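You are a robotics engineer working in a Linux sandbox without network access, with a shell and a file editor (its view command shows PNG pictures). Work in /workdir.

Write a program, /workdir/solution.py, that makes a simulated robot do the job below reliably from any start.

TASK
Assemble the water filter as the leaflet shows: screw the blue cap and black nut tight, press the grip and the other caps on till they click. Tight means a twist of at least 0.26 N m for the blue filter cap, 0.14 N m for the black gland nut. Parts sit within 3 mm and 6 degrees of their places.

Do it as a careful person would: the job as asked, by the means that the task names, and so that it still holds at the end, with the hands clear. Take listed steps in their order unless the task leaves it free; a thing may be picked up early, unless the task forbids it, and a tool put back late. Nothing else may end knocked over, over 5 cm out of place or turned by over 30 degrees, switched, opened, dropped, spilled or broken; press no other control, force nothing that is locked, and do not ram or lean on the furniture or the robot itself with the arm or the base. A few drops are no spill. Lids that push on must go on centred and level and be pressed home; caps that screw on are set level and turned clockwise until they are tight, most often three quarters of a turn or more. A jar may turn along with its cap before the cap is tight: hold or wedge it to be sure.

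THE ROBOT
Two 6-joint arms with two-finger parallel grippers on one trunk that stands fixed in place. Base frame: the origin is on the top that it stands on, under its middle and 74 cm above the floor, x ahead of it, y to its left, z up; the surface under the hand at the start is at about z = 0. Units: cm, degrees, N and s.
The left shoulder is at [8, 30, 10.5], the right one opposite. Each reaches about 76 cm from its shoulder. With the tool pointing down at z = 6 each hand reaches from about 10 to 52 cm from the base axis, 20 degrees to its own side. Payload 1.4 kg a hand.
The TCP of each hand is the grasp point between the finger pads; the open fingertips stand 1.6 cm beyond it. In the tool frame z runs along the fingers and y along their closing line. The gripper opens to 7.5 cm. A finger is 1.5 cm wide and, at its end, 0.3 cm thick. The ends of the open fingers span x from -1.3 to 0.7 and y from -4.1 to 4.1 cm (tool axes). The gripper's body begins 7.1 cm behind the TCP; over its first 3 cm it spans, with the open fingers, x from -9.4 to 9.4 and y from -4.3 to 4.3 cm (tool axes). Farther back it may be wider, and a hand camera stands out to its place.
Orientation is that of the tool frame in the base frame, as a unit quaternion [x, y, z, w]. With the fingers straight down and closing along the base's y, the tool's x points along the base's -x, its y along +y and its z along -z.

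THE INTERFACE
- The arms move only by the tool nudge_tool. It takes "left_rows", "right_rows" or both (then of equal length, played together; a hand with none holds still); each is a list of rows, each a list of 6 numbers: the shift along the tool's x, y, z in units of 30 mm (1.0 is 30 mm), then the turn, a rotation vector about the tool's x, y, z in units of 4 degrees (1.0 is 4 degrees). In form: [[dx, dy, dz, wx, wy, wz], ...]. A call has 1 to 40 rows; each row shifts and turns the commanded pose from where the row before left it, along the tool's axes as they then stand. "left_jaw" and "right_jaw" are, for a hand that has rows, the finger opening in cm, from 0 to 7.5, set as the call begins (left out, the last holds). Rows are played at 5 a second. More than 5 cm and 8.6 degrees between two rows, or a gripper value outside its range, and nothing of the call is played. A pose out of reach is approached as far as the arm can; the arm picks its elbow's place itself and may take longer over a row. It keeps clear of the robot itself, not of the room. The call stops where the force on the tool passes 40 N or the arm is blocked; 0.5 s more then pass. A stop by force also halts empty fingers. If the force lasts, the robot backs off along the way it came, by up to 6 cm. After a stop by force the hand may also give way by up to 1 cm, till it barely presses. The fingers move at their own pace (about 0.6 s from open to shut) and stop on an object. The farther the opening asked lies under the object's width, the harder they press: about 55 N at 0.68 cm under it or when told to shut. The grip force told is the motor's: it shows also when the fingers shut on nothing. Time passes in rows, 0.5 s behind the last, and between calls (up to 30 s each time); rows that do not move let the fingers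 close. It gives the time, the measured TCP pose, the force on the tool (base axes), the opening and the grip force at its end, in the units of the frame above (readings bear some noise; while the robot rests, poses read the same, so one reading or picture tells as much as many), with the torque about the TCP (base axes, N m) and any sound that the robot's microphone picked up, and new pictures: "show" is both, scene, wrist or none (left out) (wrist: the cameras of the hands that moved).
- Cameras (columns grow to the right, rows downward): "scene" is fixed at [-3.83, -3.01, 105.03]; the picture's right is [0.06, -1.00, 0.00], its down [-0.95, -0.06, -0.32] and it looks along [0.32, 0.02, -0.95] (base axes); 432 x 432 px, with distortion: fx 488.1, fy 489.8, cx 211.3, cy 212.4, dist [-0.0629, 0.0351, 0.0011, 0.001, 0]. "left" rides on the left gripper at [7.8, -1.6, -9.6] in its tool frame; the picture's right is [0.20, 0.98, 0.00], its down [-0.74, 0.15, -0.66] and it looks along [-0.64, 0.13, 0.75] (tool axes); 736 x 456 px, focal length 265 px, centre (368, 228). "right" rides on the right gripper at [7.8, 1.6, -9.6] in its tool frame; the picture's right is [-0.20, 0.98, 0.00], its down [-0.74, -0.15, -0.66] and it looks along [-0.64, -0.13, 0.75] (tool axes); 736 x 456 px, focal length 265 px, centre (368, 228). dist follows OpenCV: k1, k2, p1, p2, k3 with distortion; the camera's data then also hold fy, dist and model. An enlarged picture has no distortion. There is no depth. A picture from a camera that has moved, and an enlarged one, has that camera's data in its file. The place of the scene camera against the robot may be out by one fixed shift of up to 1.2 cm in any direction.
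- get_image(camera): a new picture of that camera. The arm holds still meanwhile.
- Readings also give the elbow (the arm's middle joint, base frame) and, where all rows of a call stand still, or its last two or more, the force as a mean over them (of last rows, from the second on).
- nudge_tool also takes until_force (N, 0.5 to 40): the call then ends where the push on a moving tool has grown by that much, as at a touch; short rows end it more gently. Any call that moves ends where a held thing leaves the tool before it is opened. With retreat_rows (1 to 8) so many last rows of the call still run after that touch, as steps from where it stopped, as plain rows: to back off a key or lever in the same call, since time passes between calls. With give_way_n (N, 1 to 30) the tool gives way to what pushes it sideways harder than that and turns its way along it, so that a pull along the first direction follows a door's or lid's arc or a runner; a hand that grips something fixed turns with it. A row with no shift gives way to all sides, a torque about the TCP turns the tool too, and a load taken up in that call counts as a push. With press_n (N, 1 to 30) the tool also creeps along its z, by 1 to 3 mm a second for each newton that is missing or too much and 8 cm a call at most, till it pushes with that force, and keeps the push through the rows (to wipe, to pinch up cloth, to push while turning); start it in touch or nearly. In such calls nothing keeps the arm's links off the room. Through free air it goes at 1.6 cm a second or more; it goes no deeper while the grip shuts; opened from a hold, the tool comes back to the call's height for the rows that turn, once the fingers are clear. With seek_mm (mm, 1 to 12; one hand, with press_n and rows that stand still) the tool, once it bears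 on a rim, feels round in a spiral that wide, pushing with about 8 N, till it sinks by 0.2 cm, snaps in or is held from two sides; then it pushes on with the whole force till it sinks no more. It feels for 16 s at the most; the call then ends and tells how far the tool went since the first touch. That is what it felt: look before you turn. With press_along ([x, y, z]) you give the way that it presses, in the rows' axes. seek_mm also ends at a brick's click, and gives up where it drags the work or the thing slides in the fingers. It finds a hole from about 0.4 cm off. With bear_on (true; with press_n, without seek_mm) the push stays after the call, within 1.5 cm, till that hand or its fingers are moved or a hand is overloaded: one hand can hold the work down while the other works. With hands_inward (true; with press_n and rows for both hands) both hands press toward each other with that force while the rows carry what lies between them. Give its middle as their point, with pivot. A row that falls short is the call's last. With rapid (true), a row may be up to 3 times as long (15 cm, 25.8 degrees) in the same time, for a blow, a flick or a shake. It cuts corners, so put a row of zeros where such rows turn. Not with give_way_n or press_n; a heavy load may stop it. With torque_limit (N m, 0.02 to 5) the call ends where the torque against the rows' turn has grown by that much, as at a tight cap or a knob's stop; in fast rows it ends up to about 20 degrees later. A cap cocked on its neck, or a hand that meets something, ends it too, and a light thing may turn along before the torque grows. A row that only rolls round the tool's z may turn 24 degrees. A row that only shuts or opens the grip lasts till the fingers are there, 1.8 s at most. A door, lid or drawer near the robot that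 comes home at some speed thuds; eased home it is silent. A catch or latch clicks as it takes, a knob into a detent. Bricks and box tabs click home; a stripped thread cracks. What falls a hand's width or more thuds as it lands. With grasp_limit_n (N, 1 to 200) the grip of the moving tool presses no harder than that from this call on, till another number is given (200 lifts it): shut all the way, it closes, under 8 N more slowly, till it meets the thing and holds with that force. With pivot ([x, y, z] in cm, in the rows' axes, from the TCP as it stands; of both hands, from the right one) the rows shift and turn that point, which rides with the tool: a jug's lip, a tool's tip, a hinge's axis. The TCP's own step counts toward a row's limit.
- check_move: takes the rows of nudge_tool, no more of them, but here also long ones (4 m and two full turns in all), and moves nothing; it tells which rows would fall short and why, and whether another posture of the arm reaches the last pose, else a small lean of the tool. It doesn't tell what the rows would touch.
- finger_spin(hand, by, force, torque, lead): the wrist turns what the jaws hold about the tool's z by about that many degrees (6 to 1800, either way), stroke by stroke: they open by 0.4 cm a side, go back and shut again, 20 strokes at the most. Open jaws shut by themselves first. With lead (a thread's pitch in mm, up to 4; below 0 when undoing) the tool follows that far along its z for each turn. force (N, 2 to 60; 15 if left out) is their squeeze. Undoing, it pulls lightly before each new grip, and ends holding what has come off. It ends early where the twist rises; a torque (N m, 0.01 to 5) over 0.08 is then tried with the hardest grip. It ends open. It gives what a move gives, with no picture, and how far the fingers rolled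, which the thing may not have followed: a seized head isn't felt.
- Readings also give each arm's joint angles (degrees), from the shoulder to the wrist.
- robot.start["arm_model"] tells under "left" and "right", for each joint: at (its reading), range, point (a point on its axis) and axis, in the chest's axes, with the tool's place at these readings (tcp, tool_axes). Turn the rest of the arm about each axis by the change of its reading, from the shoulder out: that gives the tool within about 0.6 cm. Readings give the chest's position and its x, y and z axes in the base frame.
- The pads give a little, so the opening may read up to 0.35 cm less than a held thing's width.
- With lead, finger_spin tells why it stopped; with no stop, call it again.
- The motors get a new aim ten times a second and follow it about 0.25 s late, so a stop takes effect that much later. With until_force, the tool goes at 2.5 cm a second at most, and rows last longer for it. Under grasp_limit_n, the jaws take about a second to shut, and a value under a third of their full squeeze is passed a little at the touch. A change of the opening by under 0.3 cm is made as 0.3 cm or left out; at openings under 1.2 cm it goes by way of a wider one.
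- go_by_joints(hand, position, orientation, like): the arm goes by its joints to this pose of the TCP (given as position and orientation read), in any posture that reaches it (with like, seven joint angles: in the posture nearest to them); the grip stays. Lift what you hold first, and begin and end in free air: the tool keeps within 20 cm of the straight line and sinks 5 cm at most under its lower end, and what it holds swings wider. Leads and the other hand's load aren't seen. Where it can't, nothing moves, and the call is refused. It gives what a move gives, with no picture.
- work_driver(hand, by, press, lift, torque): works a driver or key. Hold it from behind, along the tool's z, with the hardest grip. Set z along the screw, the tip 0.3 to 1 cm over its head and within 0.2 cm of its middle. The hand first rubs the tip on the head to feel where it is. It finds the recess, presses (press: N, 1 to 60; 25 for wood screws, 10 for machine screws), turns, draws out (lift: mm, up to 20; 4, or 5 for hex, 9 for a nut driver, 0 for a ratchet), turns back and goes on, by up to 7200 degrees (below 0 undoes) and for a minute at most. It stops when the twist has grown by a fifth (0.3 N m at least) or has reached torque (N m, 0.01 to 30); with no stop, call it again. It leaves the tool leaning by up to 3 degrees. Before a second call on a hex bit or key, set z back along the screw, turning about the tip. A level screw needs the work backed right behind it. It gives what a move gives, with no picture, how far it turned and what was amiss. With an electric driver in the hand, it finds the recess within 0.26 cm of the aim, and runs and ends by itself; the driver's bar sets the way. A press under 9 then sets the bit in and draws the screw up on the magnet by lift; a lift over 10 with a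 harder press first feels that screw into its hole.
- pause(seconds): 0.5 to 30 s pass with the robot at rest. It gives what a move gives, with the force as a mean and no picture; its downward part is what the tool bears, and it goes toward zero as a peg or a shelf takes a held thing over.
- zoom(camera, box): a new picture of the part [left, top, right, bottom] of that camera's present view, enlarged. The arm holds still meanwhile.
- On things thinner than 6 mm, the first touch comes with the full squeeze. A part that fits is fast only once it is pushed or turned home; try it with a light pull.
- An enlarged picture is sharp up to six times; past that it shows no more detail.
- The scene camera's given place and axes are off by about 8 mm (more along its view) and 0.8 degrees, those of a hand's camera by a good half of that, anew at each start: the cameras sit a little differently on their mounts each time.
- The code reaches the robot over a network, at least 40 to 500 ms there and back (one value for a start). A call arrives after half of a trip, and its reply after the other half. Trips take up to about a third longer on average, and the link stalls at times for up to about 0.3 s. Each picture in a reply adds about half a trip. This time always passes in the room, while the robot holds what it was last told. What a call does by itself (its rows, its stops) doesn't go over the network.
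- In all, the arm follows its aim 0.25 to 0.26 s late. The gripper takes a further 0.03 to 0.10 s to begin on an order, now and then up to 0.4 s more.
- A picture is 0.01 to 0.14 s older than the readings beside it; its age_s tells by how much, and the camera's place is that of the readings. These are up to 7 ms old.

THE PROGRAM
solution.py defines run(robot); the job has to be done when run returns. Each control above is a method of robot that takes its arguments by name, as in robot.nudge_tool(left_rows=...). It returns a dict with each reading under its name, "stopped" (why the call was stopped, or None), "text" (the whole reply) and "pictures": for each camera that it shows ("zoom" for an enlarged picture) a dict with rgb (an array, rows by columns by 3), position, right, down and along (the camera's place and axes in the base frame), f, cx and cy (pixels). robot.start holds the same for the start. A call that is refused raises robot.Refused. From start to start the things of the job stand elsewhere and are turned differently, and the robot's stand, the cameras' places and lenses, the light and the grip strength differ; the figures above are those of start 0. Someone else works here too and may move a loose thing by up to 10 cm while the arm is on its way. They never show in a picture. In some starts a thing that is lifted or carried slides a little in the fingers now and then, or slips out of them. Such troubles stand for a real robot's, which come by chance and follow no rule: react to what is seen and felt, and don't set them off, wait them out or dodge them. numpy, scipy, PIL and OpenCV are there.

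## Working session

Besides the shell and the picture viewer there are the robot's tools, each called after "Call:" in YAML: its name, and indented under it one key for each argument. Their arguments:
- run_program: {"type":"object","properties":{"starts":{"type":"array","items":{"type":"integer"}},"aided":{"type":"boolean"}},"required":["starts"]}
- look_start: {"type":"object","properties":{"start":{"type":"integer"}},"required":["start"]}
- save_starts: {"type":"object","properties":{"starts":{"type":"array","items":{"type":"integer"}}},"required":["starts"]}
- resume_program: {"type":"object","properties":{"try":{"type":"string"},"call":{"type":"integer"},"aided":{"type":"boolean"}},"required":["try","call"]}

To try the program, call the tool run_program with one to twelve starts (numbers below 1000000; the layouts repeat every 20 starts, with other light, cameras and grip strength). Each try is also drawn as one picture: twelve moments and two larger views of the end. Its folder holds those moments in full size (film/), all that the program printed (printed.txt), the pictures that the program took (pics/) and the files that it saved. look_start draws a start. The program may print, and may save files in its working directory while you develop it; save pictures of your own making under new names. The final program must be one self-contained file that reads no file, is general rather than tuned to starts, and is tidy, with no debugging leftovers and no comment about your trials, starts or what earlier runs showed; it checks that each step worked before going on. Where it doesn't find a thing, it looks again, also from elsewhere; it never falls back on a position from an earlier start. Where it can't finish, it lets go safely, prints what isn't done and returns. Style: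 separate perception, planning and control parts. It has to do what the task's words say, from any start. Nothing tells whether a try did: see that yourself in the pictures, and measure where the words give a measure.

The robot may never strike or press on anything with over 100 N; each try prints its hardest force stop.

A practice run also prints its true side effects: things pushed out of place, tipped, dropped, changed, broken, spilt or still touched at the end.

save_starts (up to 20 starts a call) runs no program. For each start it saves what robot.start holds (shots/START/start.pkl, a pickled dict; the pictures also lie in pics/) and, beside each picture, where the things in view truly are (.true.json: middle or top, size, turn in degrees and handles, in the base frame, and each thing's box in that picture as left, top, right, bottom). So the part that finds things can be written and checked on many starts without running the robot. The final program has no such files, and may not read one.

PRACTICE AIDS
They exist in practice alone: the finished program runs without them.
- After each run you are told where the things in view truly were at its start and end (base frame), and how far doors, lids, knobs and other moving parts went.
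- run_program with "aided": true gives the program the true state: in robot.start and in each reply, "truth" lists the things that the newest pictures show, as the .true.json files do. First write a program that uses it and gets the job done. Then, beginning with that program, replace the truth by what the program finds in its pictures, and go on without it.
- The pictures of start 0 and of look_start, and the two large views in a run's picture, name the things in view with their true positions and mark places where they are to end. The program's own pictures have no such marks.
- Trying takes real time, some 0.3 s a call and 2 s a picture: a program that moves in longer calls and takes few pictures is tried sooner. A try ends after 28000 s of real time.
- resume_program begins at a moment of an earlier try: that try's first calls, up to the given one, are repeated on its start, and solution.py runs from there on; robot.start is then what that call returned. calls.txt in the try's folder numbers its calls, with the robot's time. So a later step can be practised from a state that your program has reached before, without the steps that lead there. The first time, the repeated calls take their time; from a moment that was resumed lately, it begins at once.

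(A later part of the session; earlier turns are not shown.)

```bash
cd /workdir; cat src/a_geom.py src/b_shapes.py
```

```text
import collections
import contextlib
import itertools
import math
from dataclasses import dataclass

import cv2
import numpy as np
from scipy.linalg import block_diag
from scipy.sparse.csgraph import dijkstra
from scipy.spatial import ConvexHull
from scipy.spatial.transform import Rotation

# =====================================================================================================================
# GEOMETRY (cm and radians; a pose is a 4 x 4 matrix)
# =====================================================================================================================

X, Y, UP = np.eye(3)
DEG = math.pi / 180


def unit(v):
    v = np.asarray(v, float)
    return v / np.maximum(np.linalg.norm(v, axis=-1, keepdims=True), 1e-12)


def norm(v):
    return float(np.linalg.norm(v))


def angle(a, b):
    return math.acos(float(np.clip(unit(a) @ unit(b), -1, 1)))


def rot(v):
    return cv2.Rodrigues(np.asarray(v, float))[0]


def rotvec(R):
    return Rotation.from_matrix(R).as_rotvec()


def swing(a, b):
    """The shortest turn that takes direction a to direction b, as a rotation vector."""
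    axis = np.cross(a, b)
    if norm(axis) < 1e-9:
        axis = np.cross(a, X if abs(unit(a)[0]) < 0.9 else Y)
    return unit(axis) * angle(a, b)


def pose(p=(0, 0, 0), R=None):
    T = np.eye(4)
    T[:3, 3] = p
    if R is not None:
        T[:3, :3] = R
    return T


def axis_pose(p, axis):
    return pose(p, rot(swing(UP, axis)))


def aligned(T, foot, axis=UP):
    """The pose of a round part nearest to T that has this foot and axis."""
    return pose(foot, rot(swing(T[:3, 2], axis)) @ T[:3, :3])


def tilt(T):
    return angle(T[:3, 2], UP)


def inv(T):
    return pose(-T[:3, :3].T @ T[:3, 3], T[:3, :3].T)


def apply(T, points):
    return np.asarray(points, float) @ T[:3, :3].T + T[:3, 3]


def shifted(T, by):
    return pose(T[:3, 3] + by, T[:3, :3])


def twisted(T, twist, about):
    """T shifted by twist[:3] and turned by twist[3:] about a point."""
    R = rot(twist[3:])
    return pose(R @ (T[:3, 3] - about) + about + twist[:3], R @ T[:3, :3])


def twist_between(A, B, about=None):
    """The twist that takes pose A to pose B."""
    about = A[:3, 3] if about is None else about
    return np.r_[apply(B @ inv(A), about) - about, rotvec(B[:3, :3] @ A[:3, :3].T)]


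def spread(shift, turn):
    """A covariance of a twist, from standard deviations in cm and degrees."""
    return np.diag(np.r_[np.broadcast_to(shift, 3), np.broadcast_to(turn, 3) * DEG] ** 2)


def frame_change(R):
    return np.kron(np.eye(2), R)


def lever(offset):
    """Turns a twist about a point into the same twist about the point that lies `offset` farther."""
    M = np.eye(6)
    M[:3, 3:] = np.cross(np.eye(3), offset).T
    return M


MESH, OTHER, GREEN, WOOD, GREY, DARK, BLUE, RED, ORANGE, YELLOW, CREAM = range(-1, 10)


class Lathe:
    """A solid of revolution about an upright axis, given by its profile [(radius, height), ...]."""

    def __init__(self, colour, profile, at=(0, 0)):
        self.profile = np.array(profile, float)
        self.colours = np.broadcast_to(colour, len(profile) - 1)
        self.at = np.r_[at, 0.0]
        self.radius = self.profile[:, 0].max()
        self.low, self.high = self.profile[:, 1].min(), self.profile[:, 1].max()
        self.centre = self.at + UP * (self.low + self.high) / 2
        self.bound = math.hypot(self.radius, (self.high - self.low) / 2)

    def hit(self, eye, rays):
        """How far each ray goes till it meets the solid, and the colour there."""
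        ex, ey, ez = eye - self.at
        dx, dy, dz = rays.T
        (r0, z0), (r1, z1) = self.profile[:-1].T[:, :, None], self.profile[1:].T[:, :, None]
        flat = np.abs(z1 - z0) < 1e-6
        slope = (r1 - r0) / np.where(flat, 1, z1 - z0)
        ra, rb = r0 + slope * (ez - z0), slope * dz
        a, b, c = dx * dx + dy * dy - rb * rb, ex * dx + ey * dy - ra * rb, ex * ex + ey * ey - ra * ra
        with np.errstate(divide="ignore", invalid="ignore"):
            root = np.sqrt(b * b - a * c)
            both = np.stack([(-b - root) / a, (-b + root) / a])
            side = np.where((both > 0) & ((ez + both * dz - z0) * (ez + both * dz - z1) <= 0), both, np.inf).min(0)
            s = (z0 - ez) / dz
            r = np.hypot(ex + s * dx, ey + s * dy)
            far = np.where(flat, np.where((s > 0) & ((r - r0) * (r - r1) <= 0), s, np.inf), side)
        return far.min(0), self.colours[far.argmin(0)]

    def edges(self, eye, step):
        """Points and tangents of the circles and side lines, and whether each shows only as an outline."""
        out = []
        e = eye - self.at
        bearing, reach = math.atan2(e[1], e[0]), math.hypot(e[0], e[1])
        along = unit(np.diff(self.profile, axis=0))
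        for k, (r, z) in enumerate(self.profile):
            if r > 0 and not (k and k == len(along) and np.allclose(self.profile[0], (r, z))):
                n = int(np.clip(2 * math.pi * r / step, 12, 90))
                a = (np.arange(n) + 0.5) * 2 * math.pi / n + bearing
                smooth = 0 < k < len(along) and along[k - 1] @ along[k] > 0.8 and self.colours[k - 1] == self.colours[k]
                out.append((np.c_[r * np.cos(a), r * np.sin(a), np.full(n, z)], np.c_[-np.sin(a), np.cos(a), 0 * a],
                            np.full(n, smooth)))
        for (r0, z0), (r1, z1) in zip(self.profile[:-1], self.profile[1:]):
            apex = r0 + (r1 - r0) * (e[2] - z0) / (z1 - z0) if z1 > z0 + 1e-6 else math.inf
            if abs(apex) < reach:
                n = int(np.clip(math.hypot(r1 - r0, z1 - z0) / step, 1, 40))
                s = (np.arange(n)[:, None] + 0.5) / n
                for sign in (1, -1):
                    a = bearing + sign * math.acos(apex / reach)
                    p0, p1 = (np.array([r * math.cos(a), r * math.sin(a), z]) for r, z in ((r0, z0), (r1, z1)))
                    out.append((p0 + s * (p1 - p0), np.tile(unit(p1 - p0), (n, 1)), np.zeros(n, bool)))
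        points, tangents, smooth = (np.concatenate(c) for c in zip(*out))
        return points + self.at, tangents, smooth

    def balls(self, size=0.5):
        """Balls (x, y, z, radius) that line the cylinder that holds the solid."""
        r = self.radius - 0.7 * size
        a = np.linspace(0, 2 * math.pi, max(1, round(4 * r) + 4 * (r > 0.2)), endpoint=False)
        levels = np.linspace(self.low + 0.7 * size, self.high - 0.7 * size, 2 + int((self.high - self.low) / 2.5))
        return np.array([(r * math.cos(b), r * math.sin(b), z, size) for z in levels for b in a])

    def gap(self, points):
        """Distance to the cylinder that holds the solid (below 0 inside)."""
        q = points - self.centre
        d = np.stack([np.hypot(q[..., 0], q[..., 1]) - self.radius, np.abs(q[..., 2]) - (self.high - self.low) / 2])
        return np.linalg.norm(np.maximum(d, 0), axis=0) + np.minimum(d.max(0), 0)


class Hull:
    """A convex solid, given by its corners."""

    def __init__(self, colour, corners, top=None):
        self.corners = np.array(corners, float)
        self.centre = self.corners.mean(0)
        self.bound = np.linalg.norm(self.corners - self.centre, axis=1).max()
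        hull = ConvexHull(self.corners)
        self.planes = np.unique(hull.equations.round(6), axis=0)
        self.colours = np.where(self.planes[:, 2] > 0.99, colour if top is None else top, colour)
        self.lines = []
        for i, (face, neighbours) in enumerate(zip(hull.simplices, hull.neighbors)):
            for k, j in enumerate(neighbours):
                bend = hull.equations[i, :3] @ hull.equations[j, :3]
                if j > i and bend < 0.9999:
                    self.lines.append((*self.corners[np.delete(face, k)], bend > 0.8))

    def hit(self, eye, rays):
        height = (self.planes[:, :3] @ eye + self.planes[:, 3])[:, None]
        rate = self.planes[:, :3] @ rays.T
        with np.errstate(divide="ignore", invalid="ignore"):
            s = -height / rate
        enter, leave = np.where(rate < 0, s, -np.inf), np.where(rate >= 0, s, np.inf).min(0)
        far = enter.max(0)
        return np.where((far < leave) & (far > 0), far, np.inf), self.colours[enter.argmax(0)]

    def edges(self, eye, step):
        out = []
        for p0, p1, smooth in self.lines:
            n = int(np.clip(norm(p1 - p0) / (1.5 * step), 1, 70))
            out.append((p0 + (np.arange(n)[:, None] + 0.5) / n * (p1 - p0), np.tile(unit(p1 - p0), (n, 1)),
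                        np.full(n, smooth)))
        return tuple(np.concatenate(c) for c in zip(*out))

    def gap(self, points):
        return (points @ self.planes[:, :3].T + self.planes[:, 3]).max(-1)


def box(colour, xs, ys, zs, top=None):
    return Hull(colour, [(x, y, z) for x in xs for y in ys for z in zs], top)


def tube(colour, inner, outer, low, high, at=(0, 0)):
    return Lathe(colour, [(outer, low), (outer, high), (inner, high), (inner, low)], at)


class Thing:
    """Solids that move together."""

    def __init__(self, solids, T=None):
        self.solids = solids
        self.T = np.eye(4) if T is None else T

    def at(self, T):
        return Thing(self.solids, T)

    def gap(self, points):
        local = apply(inv(self.T), points)
        return np.min([solid.gap(local) for solid in self.solids], axis=0)


def cast(things, eye, rays):
    """For each ray: how far it goes, the colour that it meets, and the index of the thing."""
    far, colour, which = np.full(len(rays), np.inf), np.zeros(len(rays), int), np.full(len(rays), -1)
    for k, thing in enumerate(things):
        e, d = apply(inv(thing.T), eye), rays @ thing.T[:3, :3]
        for solid in thing.solids:
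            to = solid.centre - e
            near = np.flatnonzero(to @ to - np.maximum(d @ to, 0) ** 2 < solid.bound ** 2 + 1e-6)
            if len(near):
                s, c = solid.hit(e, d[near])
                first = s < far[near]
                far[near[first]], colour[near[first]], which[near[first]] = s[first], c[first], k
    return far, colour, which
from src.a_geom import *  # DEV
# =====================================================================================================================
# SHAPES: the fixtures, the parts and the hand. The work frame has its origin on the table under the pump body's middle.
# =====================================================================================================================

BOARD_TOP, FLOOR, RIM, INLET_RIM = 1.5, 3.3, 11.0, 6.1
BIG, PUMP, INLET = (0, -5.6), (0, 1.8), (0, 7.0)
CORE_STAND, PISTON_STAND, BALL_STAND, GASKET_STAND, EMPTY_STAND = (9, -26), (9, 17), (-4, 16), (-3, -17), (9, -17)


def socket(inner, outer, low, high, at):
    return Lathe(GREY, [(outer, low), (outer, high - 0.03), (inner + 0.12, high), (inner, high - 0.12), (inner, low)], at)


def nest_side(corners):
    return Hull(WOOD, [(x, y, z) for x, y, top in corners for z in (BOARD_TOP, top)])


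NEST = ((4.07, 10.07, 2.9), (3.06, 9.06, 2.9), (2.83, 8.85, 2.5))
BOARD = Thing([box(WOOD, (-7.5, 13.5), (-44, 44), (0, BOARD_TOP), GREEN)]
              + [nest_side([(s * x, t * y, z) for x, y, z in NEST for t in (1, -1)]) for s in (1, -1)]
              + [nest_side([(t * x, s * y, z) for x, y, z in NEST for t in (1, -1)]) for s in (1, -1)]
              + [socket(2.05, 2.6, BOARD_TOP, 2.65, EMPTY_STAND), socket(0.96, 1.5, BOARD_TOP, 3.46, CORE_STAND),
                 socket(1.06, 1.56, BOARD_TOP, 3.02, PISTON_STAND),
                 Lathe(GREY, [(0.66, BOARD_TOP), (0.66, 2.57), (0.3, 2.57)], BALL_STAND)]
              + [box(WOOD, np.add(GASKET_STAND[0], xs), np.add(GASKET_STAND[1], (-2.25, 2.25)), (BOARD_TOP, 2.3))
                 for xs in ((-1.65, -0.9), (0.9, 1.65))])
BODY = Thing([Hull(GREY, [(s * x, t * y, z) for x, y, z in ((2.78, 8.77, BOARD_TOP), (2.78, 8.77, 3.05), (2.6, 8.6, FLOOR))
                          for s in (1, -1) for t in (1, -1)]),
              box(GREY, (-0.4, 0.4), (-3.1, 0.3), (FLOOR, 8.08)), socket(2.04, 2.55, FLOOR, RIM, BIG),
              socket(1.05, 1.6, FLOOR, RIM, PUMP), socket(1.06, 1.6, FLOOR, INLET_RIM, INLET)])
LEAFLET = Thing([Hull(GREY, [(x, y, z) for x, z in ((0, 0), (15, 26.5), (16, 0)) for y in (-21, 21)])])

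# In the base frame: the table, the camera's post, and where a leaflet that hasn't been seen yet may stand.
TABLE = Thing([box(WOOD, (-25, 80), (-95, 75), (-3, 0))])
POST = Thing([box(OTHER, (-10, 6), (-8, 8), (0, 100))])
BACK_OF_TABLE = Thing([Hull(OTHER, [(x, y, z) for x, z in ((43, 0), (53, 27), (80, 27), (80, 0)) for y in (-50, 40)])])


def over_board(point):
    """How far a point lies within the board's outline."""
    return float(np.min((10.5, 44) - np.abs(point[:2] - (3, 0))))


def finger_section(z, thickness):
    back = 1.6 - z
    return [(x, y, z) for x in (0.62, -0.55 - 0.9 * back) for y in (0.041 * back - 0.02, thickness)]


FINGER = [np.array(finger_section(1.6, 0.26) + finger_section(-0.95, 0.66)),
          np.array(finger_section(-0.95, 0.66) + finger_section(-5.15, 2.35) + finger_section(-5.9, 2.35))]
PALM = box(DARK, (-9.4, 0.9), (-6.3, 6.3), (-10, -5.9))
FINGER_BALLS = [(x, y, z, r) for z, y, r, xs in (
    (1.42, 0.13, 0.2, (0.45, -0.45)), (0.9, 0.2, 0.25, (0.42, -0.3, -0.95)), (0.2, 0.29, 0.3, (0.36, -0.6, -1.5)),
    (-0.7, 0.4, 0.38, (0.28, -1, -2.2)), (-1.8, 0.62, 0.58, (0.1, -1.5, -2.9)), (-3.1, 0.9, 0.85, (-0.1, -2, -3.8)),
    (-4.9, 1.35, 1.3, (-0.4, -3, -5.5)), (-6, 1.35, 1.4, (-8.3,))) for x in xs]


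def hand_solids(gap):
    return [Hull(DARK, (piece + (0, gap / 2, 0)) * (1, s, 1)) for s in (1, -1) for piece in FINGER]


def hand_balls(side, gap):
    """Balls (x, y, z, radius) in the tool frame that cover the wrist, the camera and the fingers."""
    y = -1.6 if side == "left" else 1.6
    balls = [(-4.4, 0, z, 3.4) for z in (-18, -14.5, -11)] + [(-8, 0, -10, 2.4)]
    balls += [(8.7, 1.1 * y, -10.7, 2.9), (4.4, 0.7 * y, -11.5, 1.4), (1.2, 0.4 * y, -11.8, 1.4)]
    balls += [(x, y, -7.7, 2.2) for x in (-7.9, -4.4, -0.9) for y in (-3.3, 0, 3.3)]
    return np.array(balls + [(x, s * (gap / 2 + y), z, r) for s in (1, -1) for x, y, z, r in FINGER_BALLS], float)


def peg(radius, low, high, bevel):
    return [(0, low), (radius - bevel, low), (radius, low + bevel), (radius, high - bevel), (radius - bevel, high), (0, high)]


def spout(colour, radius, low, high):
    return Lathe([colour, colour, colour, GREY],
                 [(radius, low), (radius, high - 0.13), (radius - 0.13, high), (0.27, high), (0, high)])


@dataclass(eq=False)
class Part:
    """A part of the filter. Its own frame has the origin at its foot and z along its axis.

    It is gripped `grip_at` above its foot. Its foot comes in from the side at the height `over`, meets what takes it at
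    `entry`, comes to lie at `rest` and ends at `seat`. `onto` is the earlier part that takes it, if the body doesn't."""

    name: str
    colour: int
    solids: list
    grip_at: float
    site: tuple
    over: float
    entry: float
    seat: float
    rest: float = None
    finish: str = "slide"
    onto: object = None
    stand: tuple = None
    wall: float = None      # a ring is held by its wall, which is this thick
    twist: float = None     # N m at which it is tight
    grain: float = 0.0      # pitch of a pattern on its face
    squeeze: float = 200    # N
    mirror: bool = False    # its look tells too little to measure it by
    wobbles: bool = False   # it may lean in its place
    marks: tuple = None     # heights at which it shows its colour, if not all over
    reversible: bool = False
    shoulder: float = None  # height of the face that can be pushed on, if not its top
    straddle: float = 0.0   # finger opening for that push

    def __post_init__(self):
        self.height, self.radius = max(s.high for s in self.solids), max(s.radius for s in self.solids)
        self.width = self.wall or 2 * max(s.radius for s in self.solids if s.low <= self.grip_at <= s.high)
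        self.balls = np.vstack([solid.balls() for solid in self.solids])
        self.corners = np.vstack([solid.balls(0.0)[:, :3] for solid in self.solids])
        self.T = None if self.stand is None else pose(self.stand)
        self.shoulder = self.shoulder or self.height
        self.in_hand, self.last_seen = None, None
        self.upheld = self.stand is not None    # it is in its stand or at its place, not on the board or the table
        self.placed, self.fast, self.turned = False, False, 0.0
        self.misses = []                        # poses of a hand in which it could not be taken

    @property
    def done(self):
        return self.placed and (self.fast or self.finish == "slide")

    def thing(self, T=None):
        return Thing(self.solids, self.T if T is None else T)

    def middle(self, T=None):
        return apply(self.T if T is None else T, UP * self.height / 2)

    def balls_in_hand(self):
        return np.c_[apply(self.in_hand, self.balls[:, :3]), self.balls[:, 3]]


def leaflet_parts():
    """The parts in the leaflet's order."""
    cartridge = Part("cartridge", BLUE, [Lathe(
        [BLUE, BLUE, BLUE, CREAM, BLUE, BLUE, BLUE, BLUE, CREAM, BLUE],
        [(0, 0), (1.86, 0), (1.97, 0.11), (1.97, 0.68), (1.97, 8.27), (1.97, 9.1), (1.06, 9.1), (0.94, 8.98), (0.94, 8.27),
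         (0.94, 0.6), (0, 0.6)])], 7.6, BIG, RIM, RIM, FLOOR, marks=(0.4, 8.8), straddle=2.6)
    core = Part("carbon core", DARK, [Lathe(DARK, peg(0.885, 0, 9.7, 0.12))], 8.1, BIG, 12.4, 12.4, 3.9, onto=cartridge,
                stand=(*CORE_STAND, BOARD_TOP), reversible=True)
    gasket = Part("gasket", RED, [Lathe(RED, [(2.06, 0), (2.5, 0), (2.5, 0.57), (2.14, 0.57), (2.06, 0.47), (2.06, 0)])],
                  0.58, BIG, 13.6, 12.4, RIM, onto=cartridge, stand=(*GASKET_STAND, 2.3), wall=0.5, reversible=True,
                  straddle=4.3)
    blue = Part("blue cap", BLUE, [
        Lathe(BLUE, [(0, 3.6), (2.04, 3.6), (2.04, 1.6), (2.6, 1.6), (2.6, 0.1), (2.7, 0), (2.93, 0), (2.93, 3.96),
                     (2.73, 4.16), (0.59, 4.16)]), spout(BLUE, 0.59, 4.16, 6.17)],
        2.4, BIG, 13.6, 12.3, 10.03, 10.63, "screw", twist=0.26)
    orange = Part("orange cap", ORANGE, [Lathe(ORANGE, [(0, 1.55), (0.65, 1.55), (0.65, 0.1), (0.75, 0), (0.99, 0),
                                                        (0.99, 1.74), (0.84, 1.89), (0, 1.89)])],
                  0.95, BIG, 16.2, 16.2, 14.77, 14.87, "click", onto=blue)
    strainer = Part("strainer", GREY, [Lathe(
        [GREY, OTHER, OTHER, MESH, OTHER, GREY, GREY],
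        [(0, 0), (0.88, 0), (1, 0.12), (1, 0.45), (1, 3.35), (1, 3.68), (0.88, 3.8), (0, 3.8)])],
        2.9, INLET, INLET_RIM, INLET_RIM, FLOOR, grain=0.17, marks=(0.2, 3.7), reversible=True)
    yellow = Part("yellow cap", YELLOW, [
        Lathe(YELLOW, [(0, 1.87), (1.1, 1.87), (1.1, 0.89), (1.65, 0.89), (1.65, 0.1), (1.75, 0), (1.95, 0), (1.95, 2.15),
                       (1.8, 2.3), (0.48, 2.3)]), spout(YELLOW, 0.48, 2.3, 4.1)],
        1.2, INLET, 7.1, 6.2, 5.32, 5.42, "click", shoulder=2.3, straddle=1.9)
    ball = Part("valve ball", GREY, [Lathe(OTHER, [(round(0.7 * math.sin(a), 4), 0.7 - 0.7 * math.cos(a))
                                                   for a in np.linspace(0, math.pi, 11)])],
                0.74, PUMP, RIM, RIM, FLOOR, stand=(*BALL_STAND, 2.4), squeeze=18, mirror=True, reversible=True)
    piston = Part("piston", GREY, [Lathe(GREY, peg(1.0, 0, 1.22, 0.1)),
                                   Lathe([OTHER, GREY, GREY], [(0.5, 1.22), (0.5, 11.08), (0.38, 11.2), (0, 11.2)])],
                  8.0, PUMP, RIM, RIM, 4.8, stand=(*PISTON_STAND, BOARD_TOP), wobbles=True, marks=(0.6,))
    nut = Part("black nut", DARK, [Lathe(DARK, [(0.55, 1.8), (0.55, 1.05), (1.66, 1.05), (1.66, 0), (1.91, 0), (1.91, 1.8),
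                                                (0.55, 1.8)])],
               0.95, PUMP, 16.0, 14.95, 10.0, 10.6, "screw", onto=piston, twist=0.14)
    grip = Part("red grip", RED, [Lathe(RED, [(0, 1.25), (0.55, 1.25), (0.55, 0), (1.91, 0), (1.91, 1.58), (1.55, 2.04),
                                              (0.78, 2.29), (0, 2.3)])],
                0.85, PUMP, 16.0, 16.0, 14.75, 14.85, "click", onto=piston)
    return [cartridge, core, gasket, blue, orange, strainer, yellow, ball, piston, nut, grip]
```

```bash
cd /workdir; cat src/d_arm.py src/e_motion.py
```

```text
from src.c_vision import *  # DEV
from src.b_shapes import *  # DEV
# =====================================================================================================================
# KINEMATICS, and what the pictures teach about the arm's errors
# =====================================================================================================================

JOINTS = [0, 1, 3, 4, 5, 6]


def read_pose(reply, side):
    return pose(reply[side + "_position"], Rotation.from_quat(reply[side + "_orientation"]).as_matrix())


def camera_pose(picture):
    axes = np.c_[picture["right"], picture["down"], picture["along"]]
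    return pose(picture["position"], Rotation.from_matrix(axes).as_matrix())


class Chain:
    """The arm as its motors read it, in the base frame. Every method takes many postures at once."""

    def __init__(self, start, side):
        model = start["arm_model"][side]
        chest = pose(start["chest position"], np.array(start["chest axes"]).T)
        self.home, self.limits = (np.radians(np.array(model[key])[JOINTS]) for key in ("at", "range"))
        self.points = apply(chest, np.array(model["point"])[JOINTS])
        self.axes = unit(np.array(model["axis"])[JOINTS] @ chest[:3, :3].T)
        self.tool = chest @ pose(model["tcp"], Rotation.from_matrix(np.array(model["tool_axes"]).T).as_matrix())
        self.cross = np.cross(np.eye(3), self.axes[:, None])
        (self.straight_tool,), (axes,), (points,) = self.forward(np.zeros((1, 6)))
        self.straight_points, self.wrist_sign = [*points[:4], np.r_[points[5, 0], points[4, 1:]]], np.sign(axes[4, 0])

    def forward(self, q):
        """The tool's pose, and each joint's axis and a point on it."""
        R, p = np.tile(np.eye(3), (len(q), 1, 1)), np.zeros((len(q), 3))
        axes, points = np.empty((2, len(q), 6, 3))
        for k, K in enumerate(self.cross):
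            axes[:, k], points[:, k] = R @ self.axes[k], R @ self.points[k] + p
            turn = (q[:, k] - self.home[k])[:, None, None]
            R = R @ (np.eye(3) + np.sin(turn) * K + (1 - np.cos(turn)) * K @ K)
            p = points[:, k] - R @ self.points[k]
        T = np.tile(np.eye(4), (len(q), 1, 1))
        T[:, :3, :3], T[:, :3, 3] = R, p
        return T @ self.tool, axes, points

    def solve(self, goals):
        """The postures that reach the goals, joint limits aside, and how far the elbow is from its dead points."""
        motion = goals @ inv(self.straight_tool)
        base, shoulder, elbow, hinge, wrist = self.straight_points
        place = motion[:, :3, :3] @ wrist + motion[:, :3, 3] - base
        yaw, sign = np.arctan2(place[:, 1], place[:, 0]), self.wrist_sign
        R = Rotation.from_rotvec(-yaw[:, None] * UP).as_matrix() @ motion[:, :3, :3]
        pitch, bend = np.arctan2(sign * R[:, 0, 1], sign * R[:, 2, 1]), np.arccos(np.clip(R[:, 1, 1], -1, 1))
        roll = np.arctan2(sign * R[:, 1, 0], -sign * R[:, 1, 2])
        upper, fore, last, rise = (complex(v[2], v[0]) for v in (elbow - shoulder, hinge - elbow, wrist - hinge, shoulder - base))
        span = place[:, 2] + 1j * np.hypot(place[:, 0], place[:, 1]) - rise - last * np.exp(1j * pitch)
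        cosine = (np.abs(span) ** 2 - abs(upper) ** 2 - abs(fore) ** 2) / (2 * abs(upper * fore))
        fold = np.arccos(np.clip(cosine, -1, 1)) - np.angle(fore / upper)
        lift = np.angle(span / (upper + fore * np.exp(1j * fold)))
        q = np.c_[yaw * np.sign(self.axes[0, 2]), lift, fold, pitch - lift - fold, bend, roll]
        T, axes, points = self.forward(q)
        turn = np.cross(T[:, :3, :3], goals[:, :3, :3], axis=1).sum(2) / 2
        J = np.concatenate([np.cross(axes, T[:, None, :3, 3] - points), 25 * axes], axis=2)
        miss = np.c_[goals[:, :3, 3] - T[:, :3, 3], 25 * turn]
        q += np.linalg.solve(J @ J.swapaxes(1, 2) + 0.5 * np.eye(6), J @ miss[..., None])[..., 0]
        return (q + math.pi) % (2 * math.pi) - math.pi, (np.arccos(np.minimum(np.abs(cosine), 1)) - 12 * DEG) / 3

    def leeway(self, q):
        return np.minimum(q - self.limits[:, 0], self.limits[:, 1] - q).min(-1)


class Arm:
    """One arm: its readings, and a Kalman filter over the errors between them and the hand's true pose.

    The errors are joint offsets, sag of four joints under the arm's weight, a twist of the base, a fixed twist of the
    tool, and a twist of the tool that holds only near the present posture."""

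    OFFSET, SAG, BASE, TOOL, LOCAL = slice(0, 6), slice(6, 10), slice(10, 16), slice(16, 22), slice(22, 28)
    LOCAL_SPREAD = np.r_[[0.09] * 3, [0.2 * DEG] * 3]

    def __init__(self, start, side):
        self.side, self.chain = side, Chain(start, side)
        self.work = np.eye(4)
        self.errors = np.zeros(28)
        self.errors[self.SAG] = np.array([0.06, 0.12, 0.22, 0.35]) * DEG
        self.errors[14] = -0.8 * DEG
        self.doubt = np.diag(np.r_[np.array([0.8, 0.7, 1.0, 1.8, 2.0, 3.6, 0.04, 0.06, 0.08, 0.25]) * DEG, [0.7] * 3,
                                   [0.5 * DEG] * 3, [0.25] * 3, [0.4 * DEG] * 3, self.LOCAL_SPREAD] ** 2)
        self.first_doubt = self.doubt.copy()
        self.told_mount = inv(read_pose(start, side)) @ camera_pose(start["pictures"][side])
        self.mount_count = 1
        self.mount = self.told_mount
        self.gains = np.ones(3)
        self.held, self.located = None, False
        self.q = self.chain.home
        self.read(start)
        self.aim = self.reading

    def read(self, reply):
        self.gap, self.force = reply[self.side + "_finger_gap"], np.array(reply[self.side + "_force"])
        self.grip, self.torque = reply[self.side + "_finger_force"], np.array(reply[self.side + "_torque"])
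        self.note(read_pose(reply, self.side))
        if self.side in reply["pictures"]:
            self.mount_count += 1
            seen = inv(self.reading) @ camera_pose(reply["pictures"][self.side])
            step = twist_between(self.told_mount, seen) / self.mount_count
            self.told_mount = twisted(self.told_mount, step, self.told_mount[:3, 3])

    def note(self, reading):
        q = self.chain.solve(reading[None])[0][0]
        keep = np.ones(28)
        keep[self.LOCAL] = math.exp(-norm((q - self.q) * [1, 1, 1, 1, 0.7, 0.5]) / 0.9 - 0.01)
        self.errors *= keep
        self.doubt *= np.outer(keep, keep)
        self.doubt[self.LOCAL, self.LOCAL] += np.diag((1 - keep[self.LOCAL] ** 2) * self.LOCAL_SPREAD ** 2)
        self.reading, self.q = reading, q
        self.T = self.true_poses(q[None])[0]

    def bend(self, q, errors):
        T, axes, points = self.chain.forward(q)
        masses = np.stack([(points[:, 1] + points[:, 2]) / 2, (points[:, 2] + points[:, 3]) / 2,
                           0.4 * T[:, :3, 3] + 0.6 * points[:, 4]], axis=1)
        weights = np.array([[1.2, 1, 1.2], [0, 1, 1.2], [0, 0, 1.2], [0, 0, 1.2]]) * 0.098
        torque = np.einsum("njmi,nji,jm->nj", np.cross(UP, masses[:, None] - points[:, 1:5, None]), axes[:, 1:5], weights)
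        return errors[self.OFFSET] + np.pad(torque * errors[self.SAG], ((0, 0), (1, 1)))

    def ends(self, errors):
        return (self.work @ twisted(np.eye(4), errors[self.BASE], self.chain.points[0]),
                twisted(np.eye(4), errors[self.TOOL] + errors[self.LOCAL], np.zeros(3)))

    def true_poses(self, q, errors=None):
        errors = self.errors if errors is None else errors
        base, tool = self.ends(errors)
        return base @ self.chain.forward(q + self.bend(q, errors))[0] @ tool

    def postures(self, goals):
        """The readings at which the hand truly has these poses, and how far each is from a joint limit."""
        base, tool = self.ends(self.errors)
        bent, reach = self.chain.solve(inv(base) @ np.asarray(goals) @ inv(tool))
        q = bent - self.bend(bent - self.errors[self.OFFSET], self.errors)
        return q, np.minimum(reach, self.chain.leeway(q))

    def set_work(self, base, shift, turn):
        """Takes a new guess of the base's pose in the work frame, and how far (cm, degrees) it may be off."""
        self.work = base
        self.doubt[self.BASE, self.BASE] += spread((shift, shift, 0), (0, 0, turn))
        self.note(self.reading)

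    def sensitivity(self):
        return np.array([twist_between(self.T, self.true_poses(self.q[None], self.errors + 1e-4 * e)[0]) * 1e4
                         for e in np.eye(28)]).T

    def pose_doubt(self):
        H = self.sensitivity()
        return H @ self.doubt @ H.T

    def learn(self, seen, prior, posterior):
        """Takes in a pose of the hand that was fitted to a picture, starting from the present pose with that prior."""
        information = np.linalg.inv(posterior) - np.linalg.inv(prior) + 1e-6 * np.eye(6)
        noise = np.linalg.inv(information) + spread(0.02, 0.05)
        pull = np.linalg.solve(information, np.linalg.solve(prior, twist_between(self.T, seen)))
        before = self.errors.copy()
        for _ in range(3):
            H = self.sensitivity()
            gain = self.doubt @ H.T @ np.linalg.inv(H @ self.doubt @ H.T + noise)
            self.errors = before + gain @ (twist_between(self.T, seen) + pull + H @ (self.errors - before))
            self.T = self.true_poses(self.q[None])[0]
        self.doubt = self.doubt - gain @ H @ self.doubt
        self.doubt = (self.doubt + self.doubt.T) / 2

    def holds(self, part):
        """Whether the fingers' opening fits the part."""
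        return max(part.width - 0.6, 0.17) < self.gap < part.width + 0.35

    def carried(self):
        return self.T @ self.held.in_hand

    def twist_on(self, centre):
        """The torque (N m) with which something resists a clockwise turn about an upright axis."""
        return float((self.torque + np.cross(self.T[:3, 3] - centre, self.force) / 100)[2])

    def hand(self):
        return Thing(hand_solids(self.gap) + [PALM], self.T)

    def balls(self, q, gap=None, load=True):
        """Balls (n x m x 4) that cover the forearm, the hand and what it holds, at each of n postures."""
        local = hand_balls(self.side, self.gap if gap is None else gap)
        if load and self.held is not None:
            local = np.vstack([local, self.held.balls_in_hand()])
        base, tool = self.ends(self.errors)
        T, _, points = self.chain.forward(q + self.bend(q, self.errors))
        T, points = base @ T @ tool, apply(base, points)
        hand = np.einsum("nij,mj->nmi", T[:, :3, :3], local[:, :3]) + T[:, None, :3, 3]
        links = [points[:, a] + s * (points[:, a + 1] - points[:, a]) for a in (1, 2) for s in (0, 0.2, 0.4, 0.6, 0.8)]
        centres = np.concatenate([np.stack(links + [points[:, 3], points[:, 4]], axis=1), hand], axis=1)
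        radii = np.r_[[4.5] * 12, local[:, 3]]
        return np.concatenate([centres, np.broadcast_to(radii[:, None], (len(q), len(radii), 1))], axis=2)
from src.d_arm import *  # DEV
# =====================================================================================================================
# PLANNING: free paths
# =====================================================================================================================

LIMIT_MARGIN = 1.5 * DEG
UPPER_ARM, FINGERS_FROM = 5, 28


class Trouble(Exception):
    """A step did not work."""


def clearance(balls, things, other=None):
    """The least gap between each row of balls and the things, or the balls of the other arm."""
    moving = balls[:, UPPER_ARM:]
    least = np.full(len(balls), 9.0)
    for thing in things:
        local = apply(inv(thing.T), moving[..., :3])
        for solid in thing.solids:
            near = np.linalg.norm(local - solid.centre, axis=-1) - moving[..., 3] < solid.bound + 4
            if near.any():
                np.minimum.at(least, np.nonzero(near)[0], solid.gap(local[near]) - moving[..., 3][near])
    own = balls[:, 16:, None], balls[:, None, :UPPER_ARM]
    pairs = [own] if other is None else [own, (balls[:, :, None], other[None, None])]
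    for a, b in pairs:
        least = np.minimum(least, (np.linalg.norm(a[..., :3] - b[..., :3], axis=-1) - a[..., 3] - b[..., 3]).min((1, 2)))
    return least


def between(a, b, step=3 * DEG):
    return np.linspace(a, b, max(2, math.ceil(np.abs((b - a) * [1, 1, 1, 0.7, 0.7, 0.5]).max() / step) + 1))


def line(A, B, step=0.5, turn=2 * DEG):
    """Poses on the straight way from A to B, without A."""
    twist = twist_between(A, B)
    n = max(1, math.ceil(max(norm(twist[:3]) / step, norm(twist[3:]) / turn)))
    return np.array([twisted(A, twist * (k + 1) / n, A[:3, 3]) for k in range(n)])


def arc(T, centre, turn, rise=0.0):
    """Poses that swing T about an upright axis, without T."""
    shares = np.linspace(0, 1, int(abs(turn) / (3 * DEG)) + 2)[1:]
    return np.array([twisted(T, np.r_[UP * rise, UP * turn] * share, centre) for share in shares])


def find_path(arm, goal, things, other, margin=1.5):
    """Postures from the present one to the goal that keep clear of everything, or None."""
    def room(q):
        return clearance(arm.balls(q), things, other)

    ends = np.array([arm.q, goal])
    tight = np.minimum(room(ends) - 0.15, margin)

    def free(a, b):
        q = between(a, b)
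        need = np.minimum(margin, (tight + 2.5 * np.abs(q[:, None] - ends).max(2)).min(1))
        return bool(np.all(room(q) >= need))

    if free(*ends):
        return between(*ends)
    rng = np.random.default_rng(0)
    raised = np.array([shifted(T, UP * h) @ pose(R=rot(-Y * p * DEG)) for T in arm.true_poses(ends)
                       for h in (2, 4, 7, 11, 16) for p in (0, 12, 25, 40)])
    q, leeway = arm.postures(raised)
    mixed = ends[0] + rng.random((260, 1)) * (ends[1] - ends[0]) + rng.normal(size=(260, 6)) * rng.uniform(0.1, 0.7, (260, 1))
    vias = np.vstack([q[leeway > LIMIT_MARGIN], mixed[arm.chain.leeway(mixed) > LIMIT_MARGIN]])
    vias = vias[room(vias) > margin]
    nodes = np.vstack([ends, vias])
    cost = np.linalg.norm((nodes[:, None] - nodes) * [1, 1, 1, 0.8, 0.8, 0.6], axis=2) + 0.15
    checked = set()
    for _ in range(400):
        total, before = dijkstra(cost, indices=0, return_predecessors=True)
        if total[1] > 1e5:
            break
        route = [1]
        while route[-1]:
            route.append(before[route[-1]])
        legs = list(zip(route[:0:-1], route[-2::-1]))
        for leg in legs:
            if leg not in checked and not free(nodes[leg[0]], nodes[leg[1]]):
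                cost[leg] = cost[leg[::-1]] = 1e6
                break
            checked.add(leg)
        else:
            return np.vstack([between(nodes[a], nodes[b])[k > 0:] for k, (a, b) in enumerate(legs)])
    return None


# =====================================================================================================================
# CONTROL: the robot's calls
# =====================================================================================================================

def rows_along(start, poses, step, turn):
    """Rows of nudge_tool that lead through the poses, no longer than step (cm) and turn (degrees)."""
    poses = [start, *poses]
    moves = np.array([twist_between(A, B) for A, B in zip(poses, poses[1:])])
    effort = np.maximum(np.linalg.norm(moves[:, :3], axis=1) / step, np.linalg.norm(moves[:, 3:], axis=1) / (turn * DEG))
    marks = np.r_[0, np.cumsum(effort + 1e-9)]
    pace = np.ones(math.ceil(marks[-1]) + (marks[-1] > 2))
    pace[[0, -1]] = 0.5
    rows, now = [], start
    for mark in np.cumsum(pace) / pace.sum() * marks[-1]:
        k = min(np.searchsorted(marks, mark, side="right"), len(moves)) - 1
        T = twisted(poses[k], moves[k] * (mark - marks[k]) / (marks[k + 1] - marks[k]), poses[k][:3, 3])
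        local = inv(now) @ T
        rows.append([*map(float, local[:3, 3] / 3), *map(float, rotvec(local[:3, :3]) / (4 * DEG))])
        now = T
    return rows


STILL = [0.0] * 6


class Rig:
    """Sends the robot's calls and keeps both arms' readings up to date."""

    def __init__(self, robot):
        self.robot = robot
        self.arms = {side: Arm(robot.start, side) for side in ("left", "right")}
        self.reply = robot.start
        self.clicks = 0

    def other(self, arm):
        return self.arms["left" if arm.side == "right" else "right"]

    def call(self, name, **arguments):
        try:
            self.reply = getattr(self.robot, name)(**arguments)
        except self.robot.Refused as refusal:
            raise Trouble(f"the robot refused {name}: {refusal}") from refusal
        self.clicks += any(word in str(self.reply.get("heard")) for word in ("snap", "click"))
        if "left_position" in self.reply:
            for arm in self.arms.values():
                arm.read(self.reply)
        return self.reply

    def play(self, arm, rows, jaw=None, **options):
        """Plays rows with one hand. Returns why the call was stopped, or None."""
        if jaw is not None:
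            options[arm.side + "_jaw"] = float(np.clip(jaw, 0, 7.5))
        for k in range(0, len(rows), 40):
            stopped = self.call("nudge_tool", **{arm.side + "_rows": rows[k:k + 40]}, **options)["stopped"]
            if stopped:
                return stopped
        return None

    def follow(self, arm, postures, step=4.2, turn=7.6, bearing=False, **options):
        """Plays a path. A hand that is bearing on something goes on from its last aim, not from where it is."""
        poses = arm.chain.forward(postures)[0]
        stopped = self.play(arm, rows_along(arm.aim if bearing else arm.reading, poses, step, turn), **options)
        arm.aim = arm.reading if stopped else poses[-1]
        return stopped

    def through(self, arm, poses, step=2.0, turn=5.0, **options):
        """Moves the hand through true poses."""
        q, leeway = arm.postures(poses)
        if leeway.min() < min(-1.0 * DEG, arm.postures(arm.T[None])[1][0] - 0.5 * DEG):
            raise Trouble(f"the {arm.side} hand can't reach along its way")
        return self.follow(arm, q, step, turn, **options)

    def straight(self, arm, goal, step=2.0, turn=5.0, **options):
        return self.through(arm, line(arm.T, goal, 1.0, 4 * DEG), step, turn, **options)

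    def jaw(self, arm, opening, **options):
        self.play(arm, [STILL] * 3, opening, **options)

    def picture(self, arm, box=None):
        """A view of the hand's camera, whole or enlarged."""
        if box is None:
            picture = self.call("get_image", camera=arm.side)["pictures"][arm.side]
        else:
            picture = self.call("zoom", camera=arm.side, box=[int(round(b)) for b in box])["pictures"]["zoom"]
        arm.note(camera_pose(picture) @ inv(arm.told_mount))
        return View(picture, arm.T @ arm.mount, arm.gains)
```

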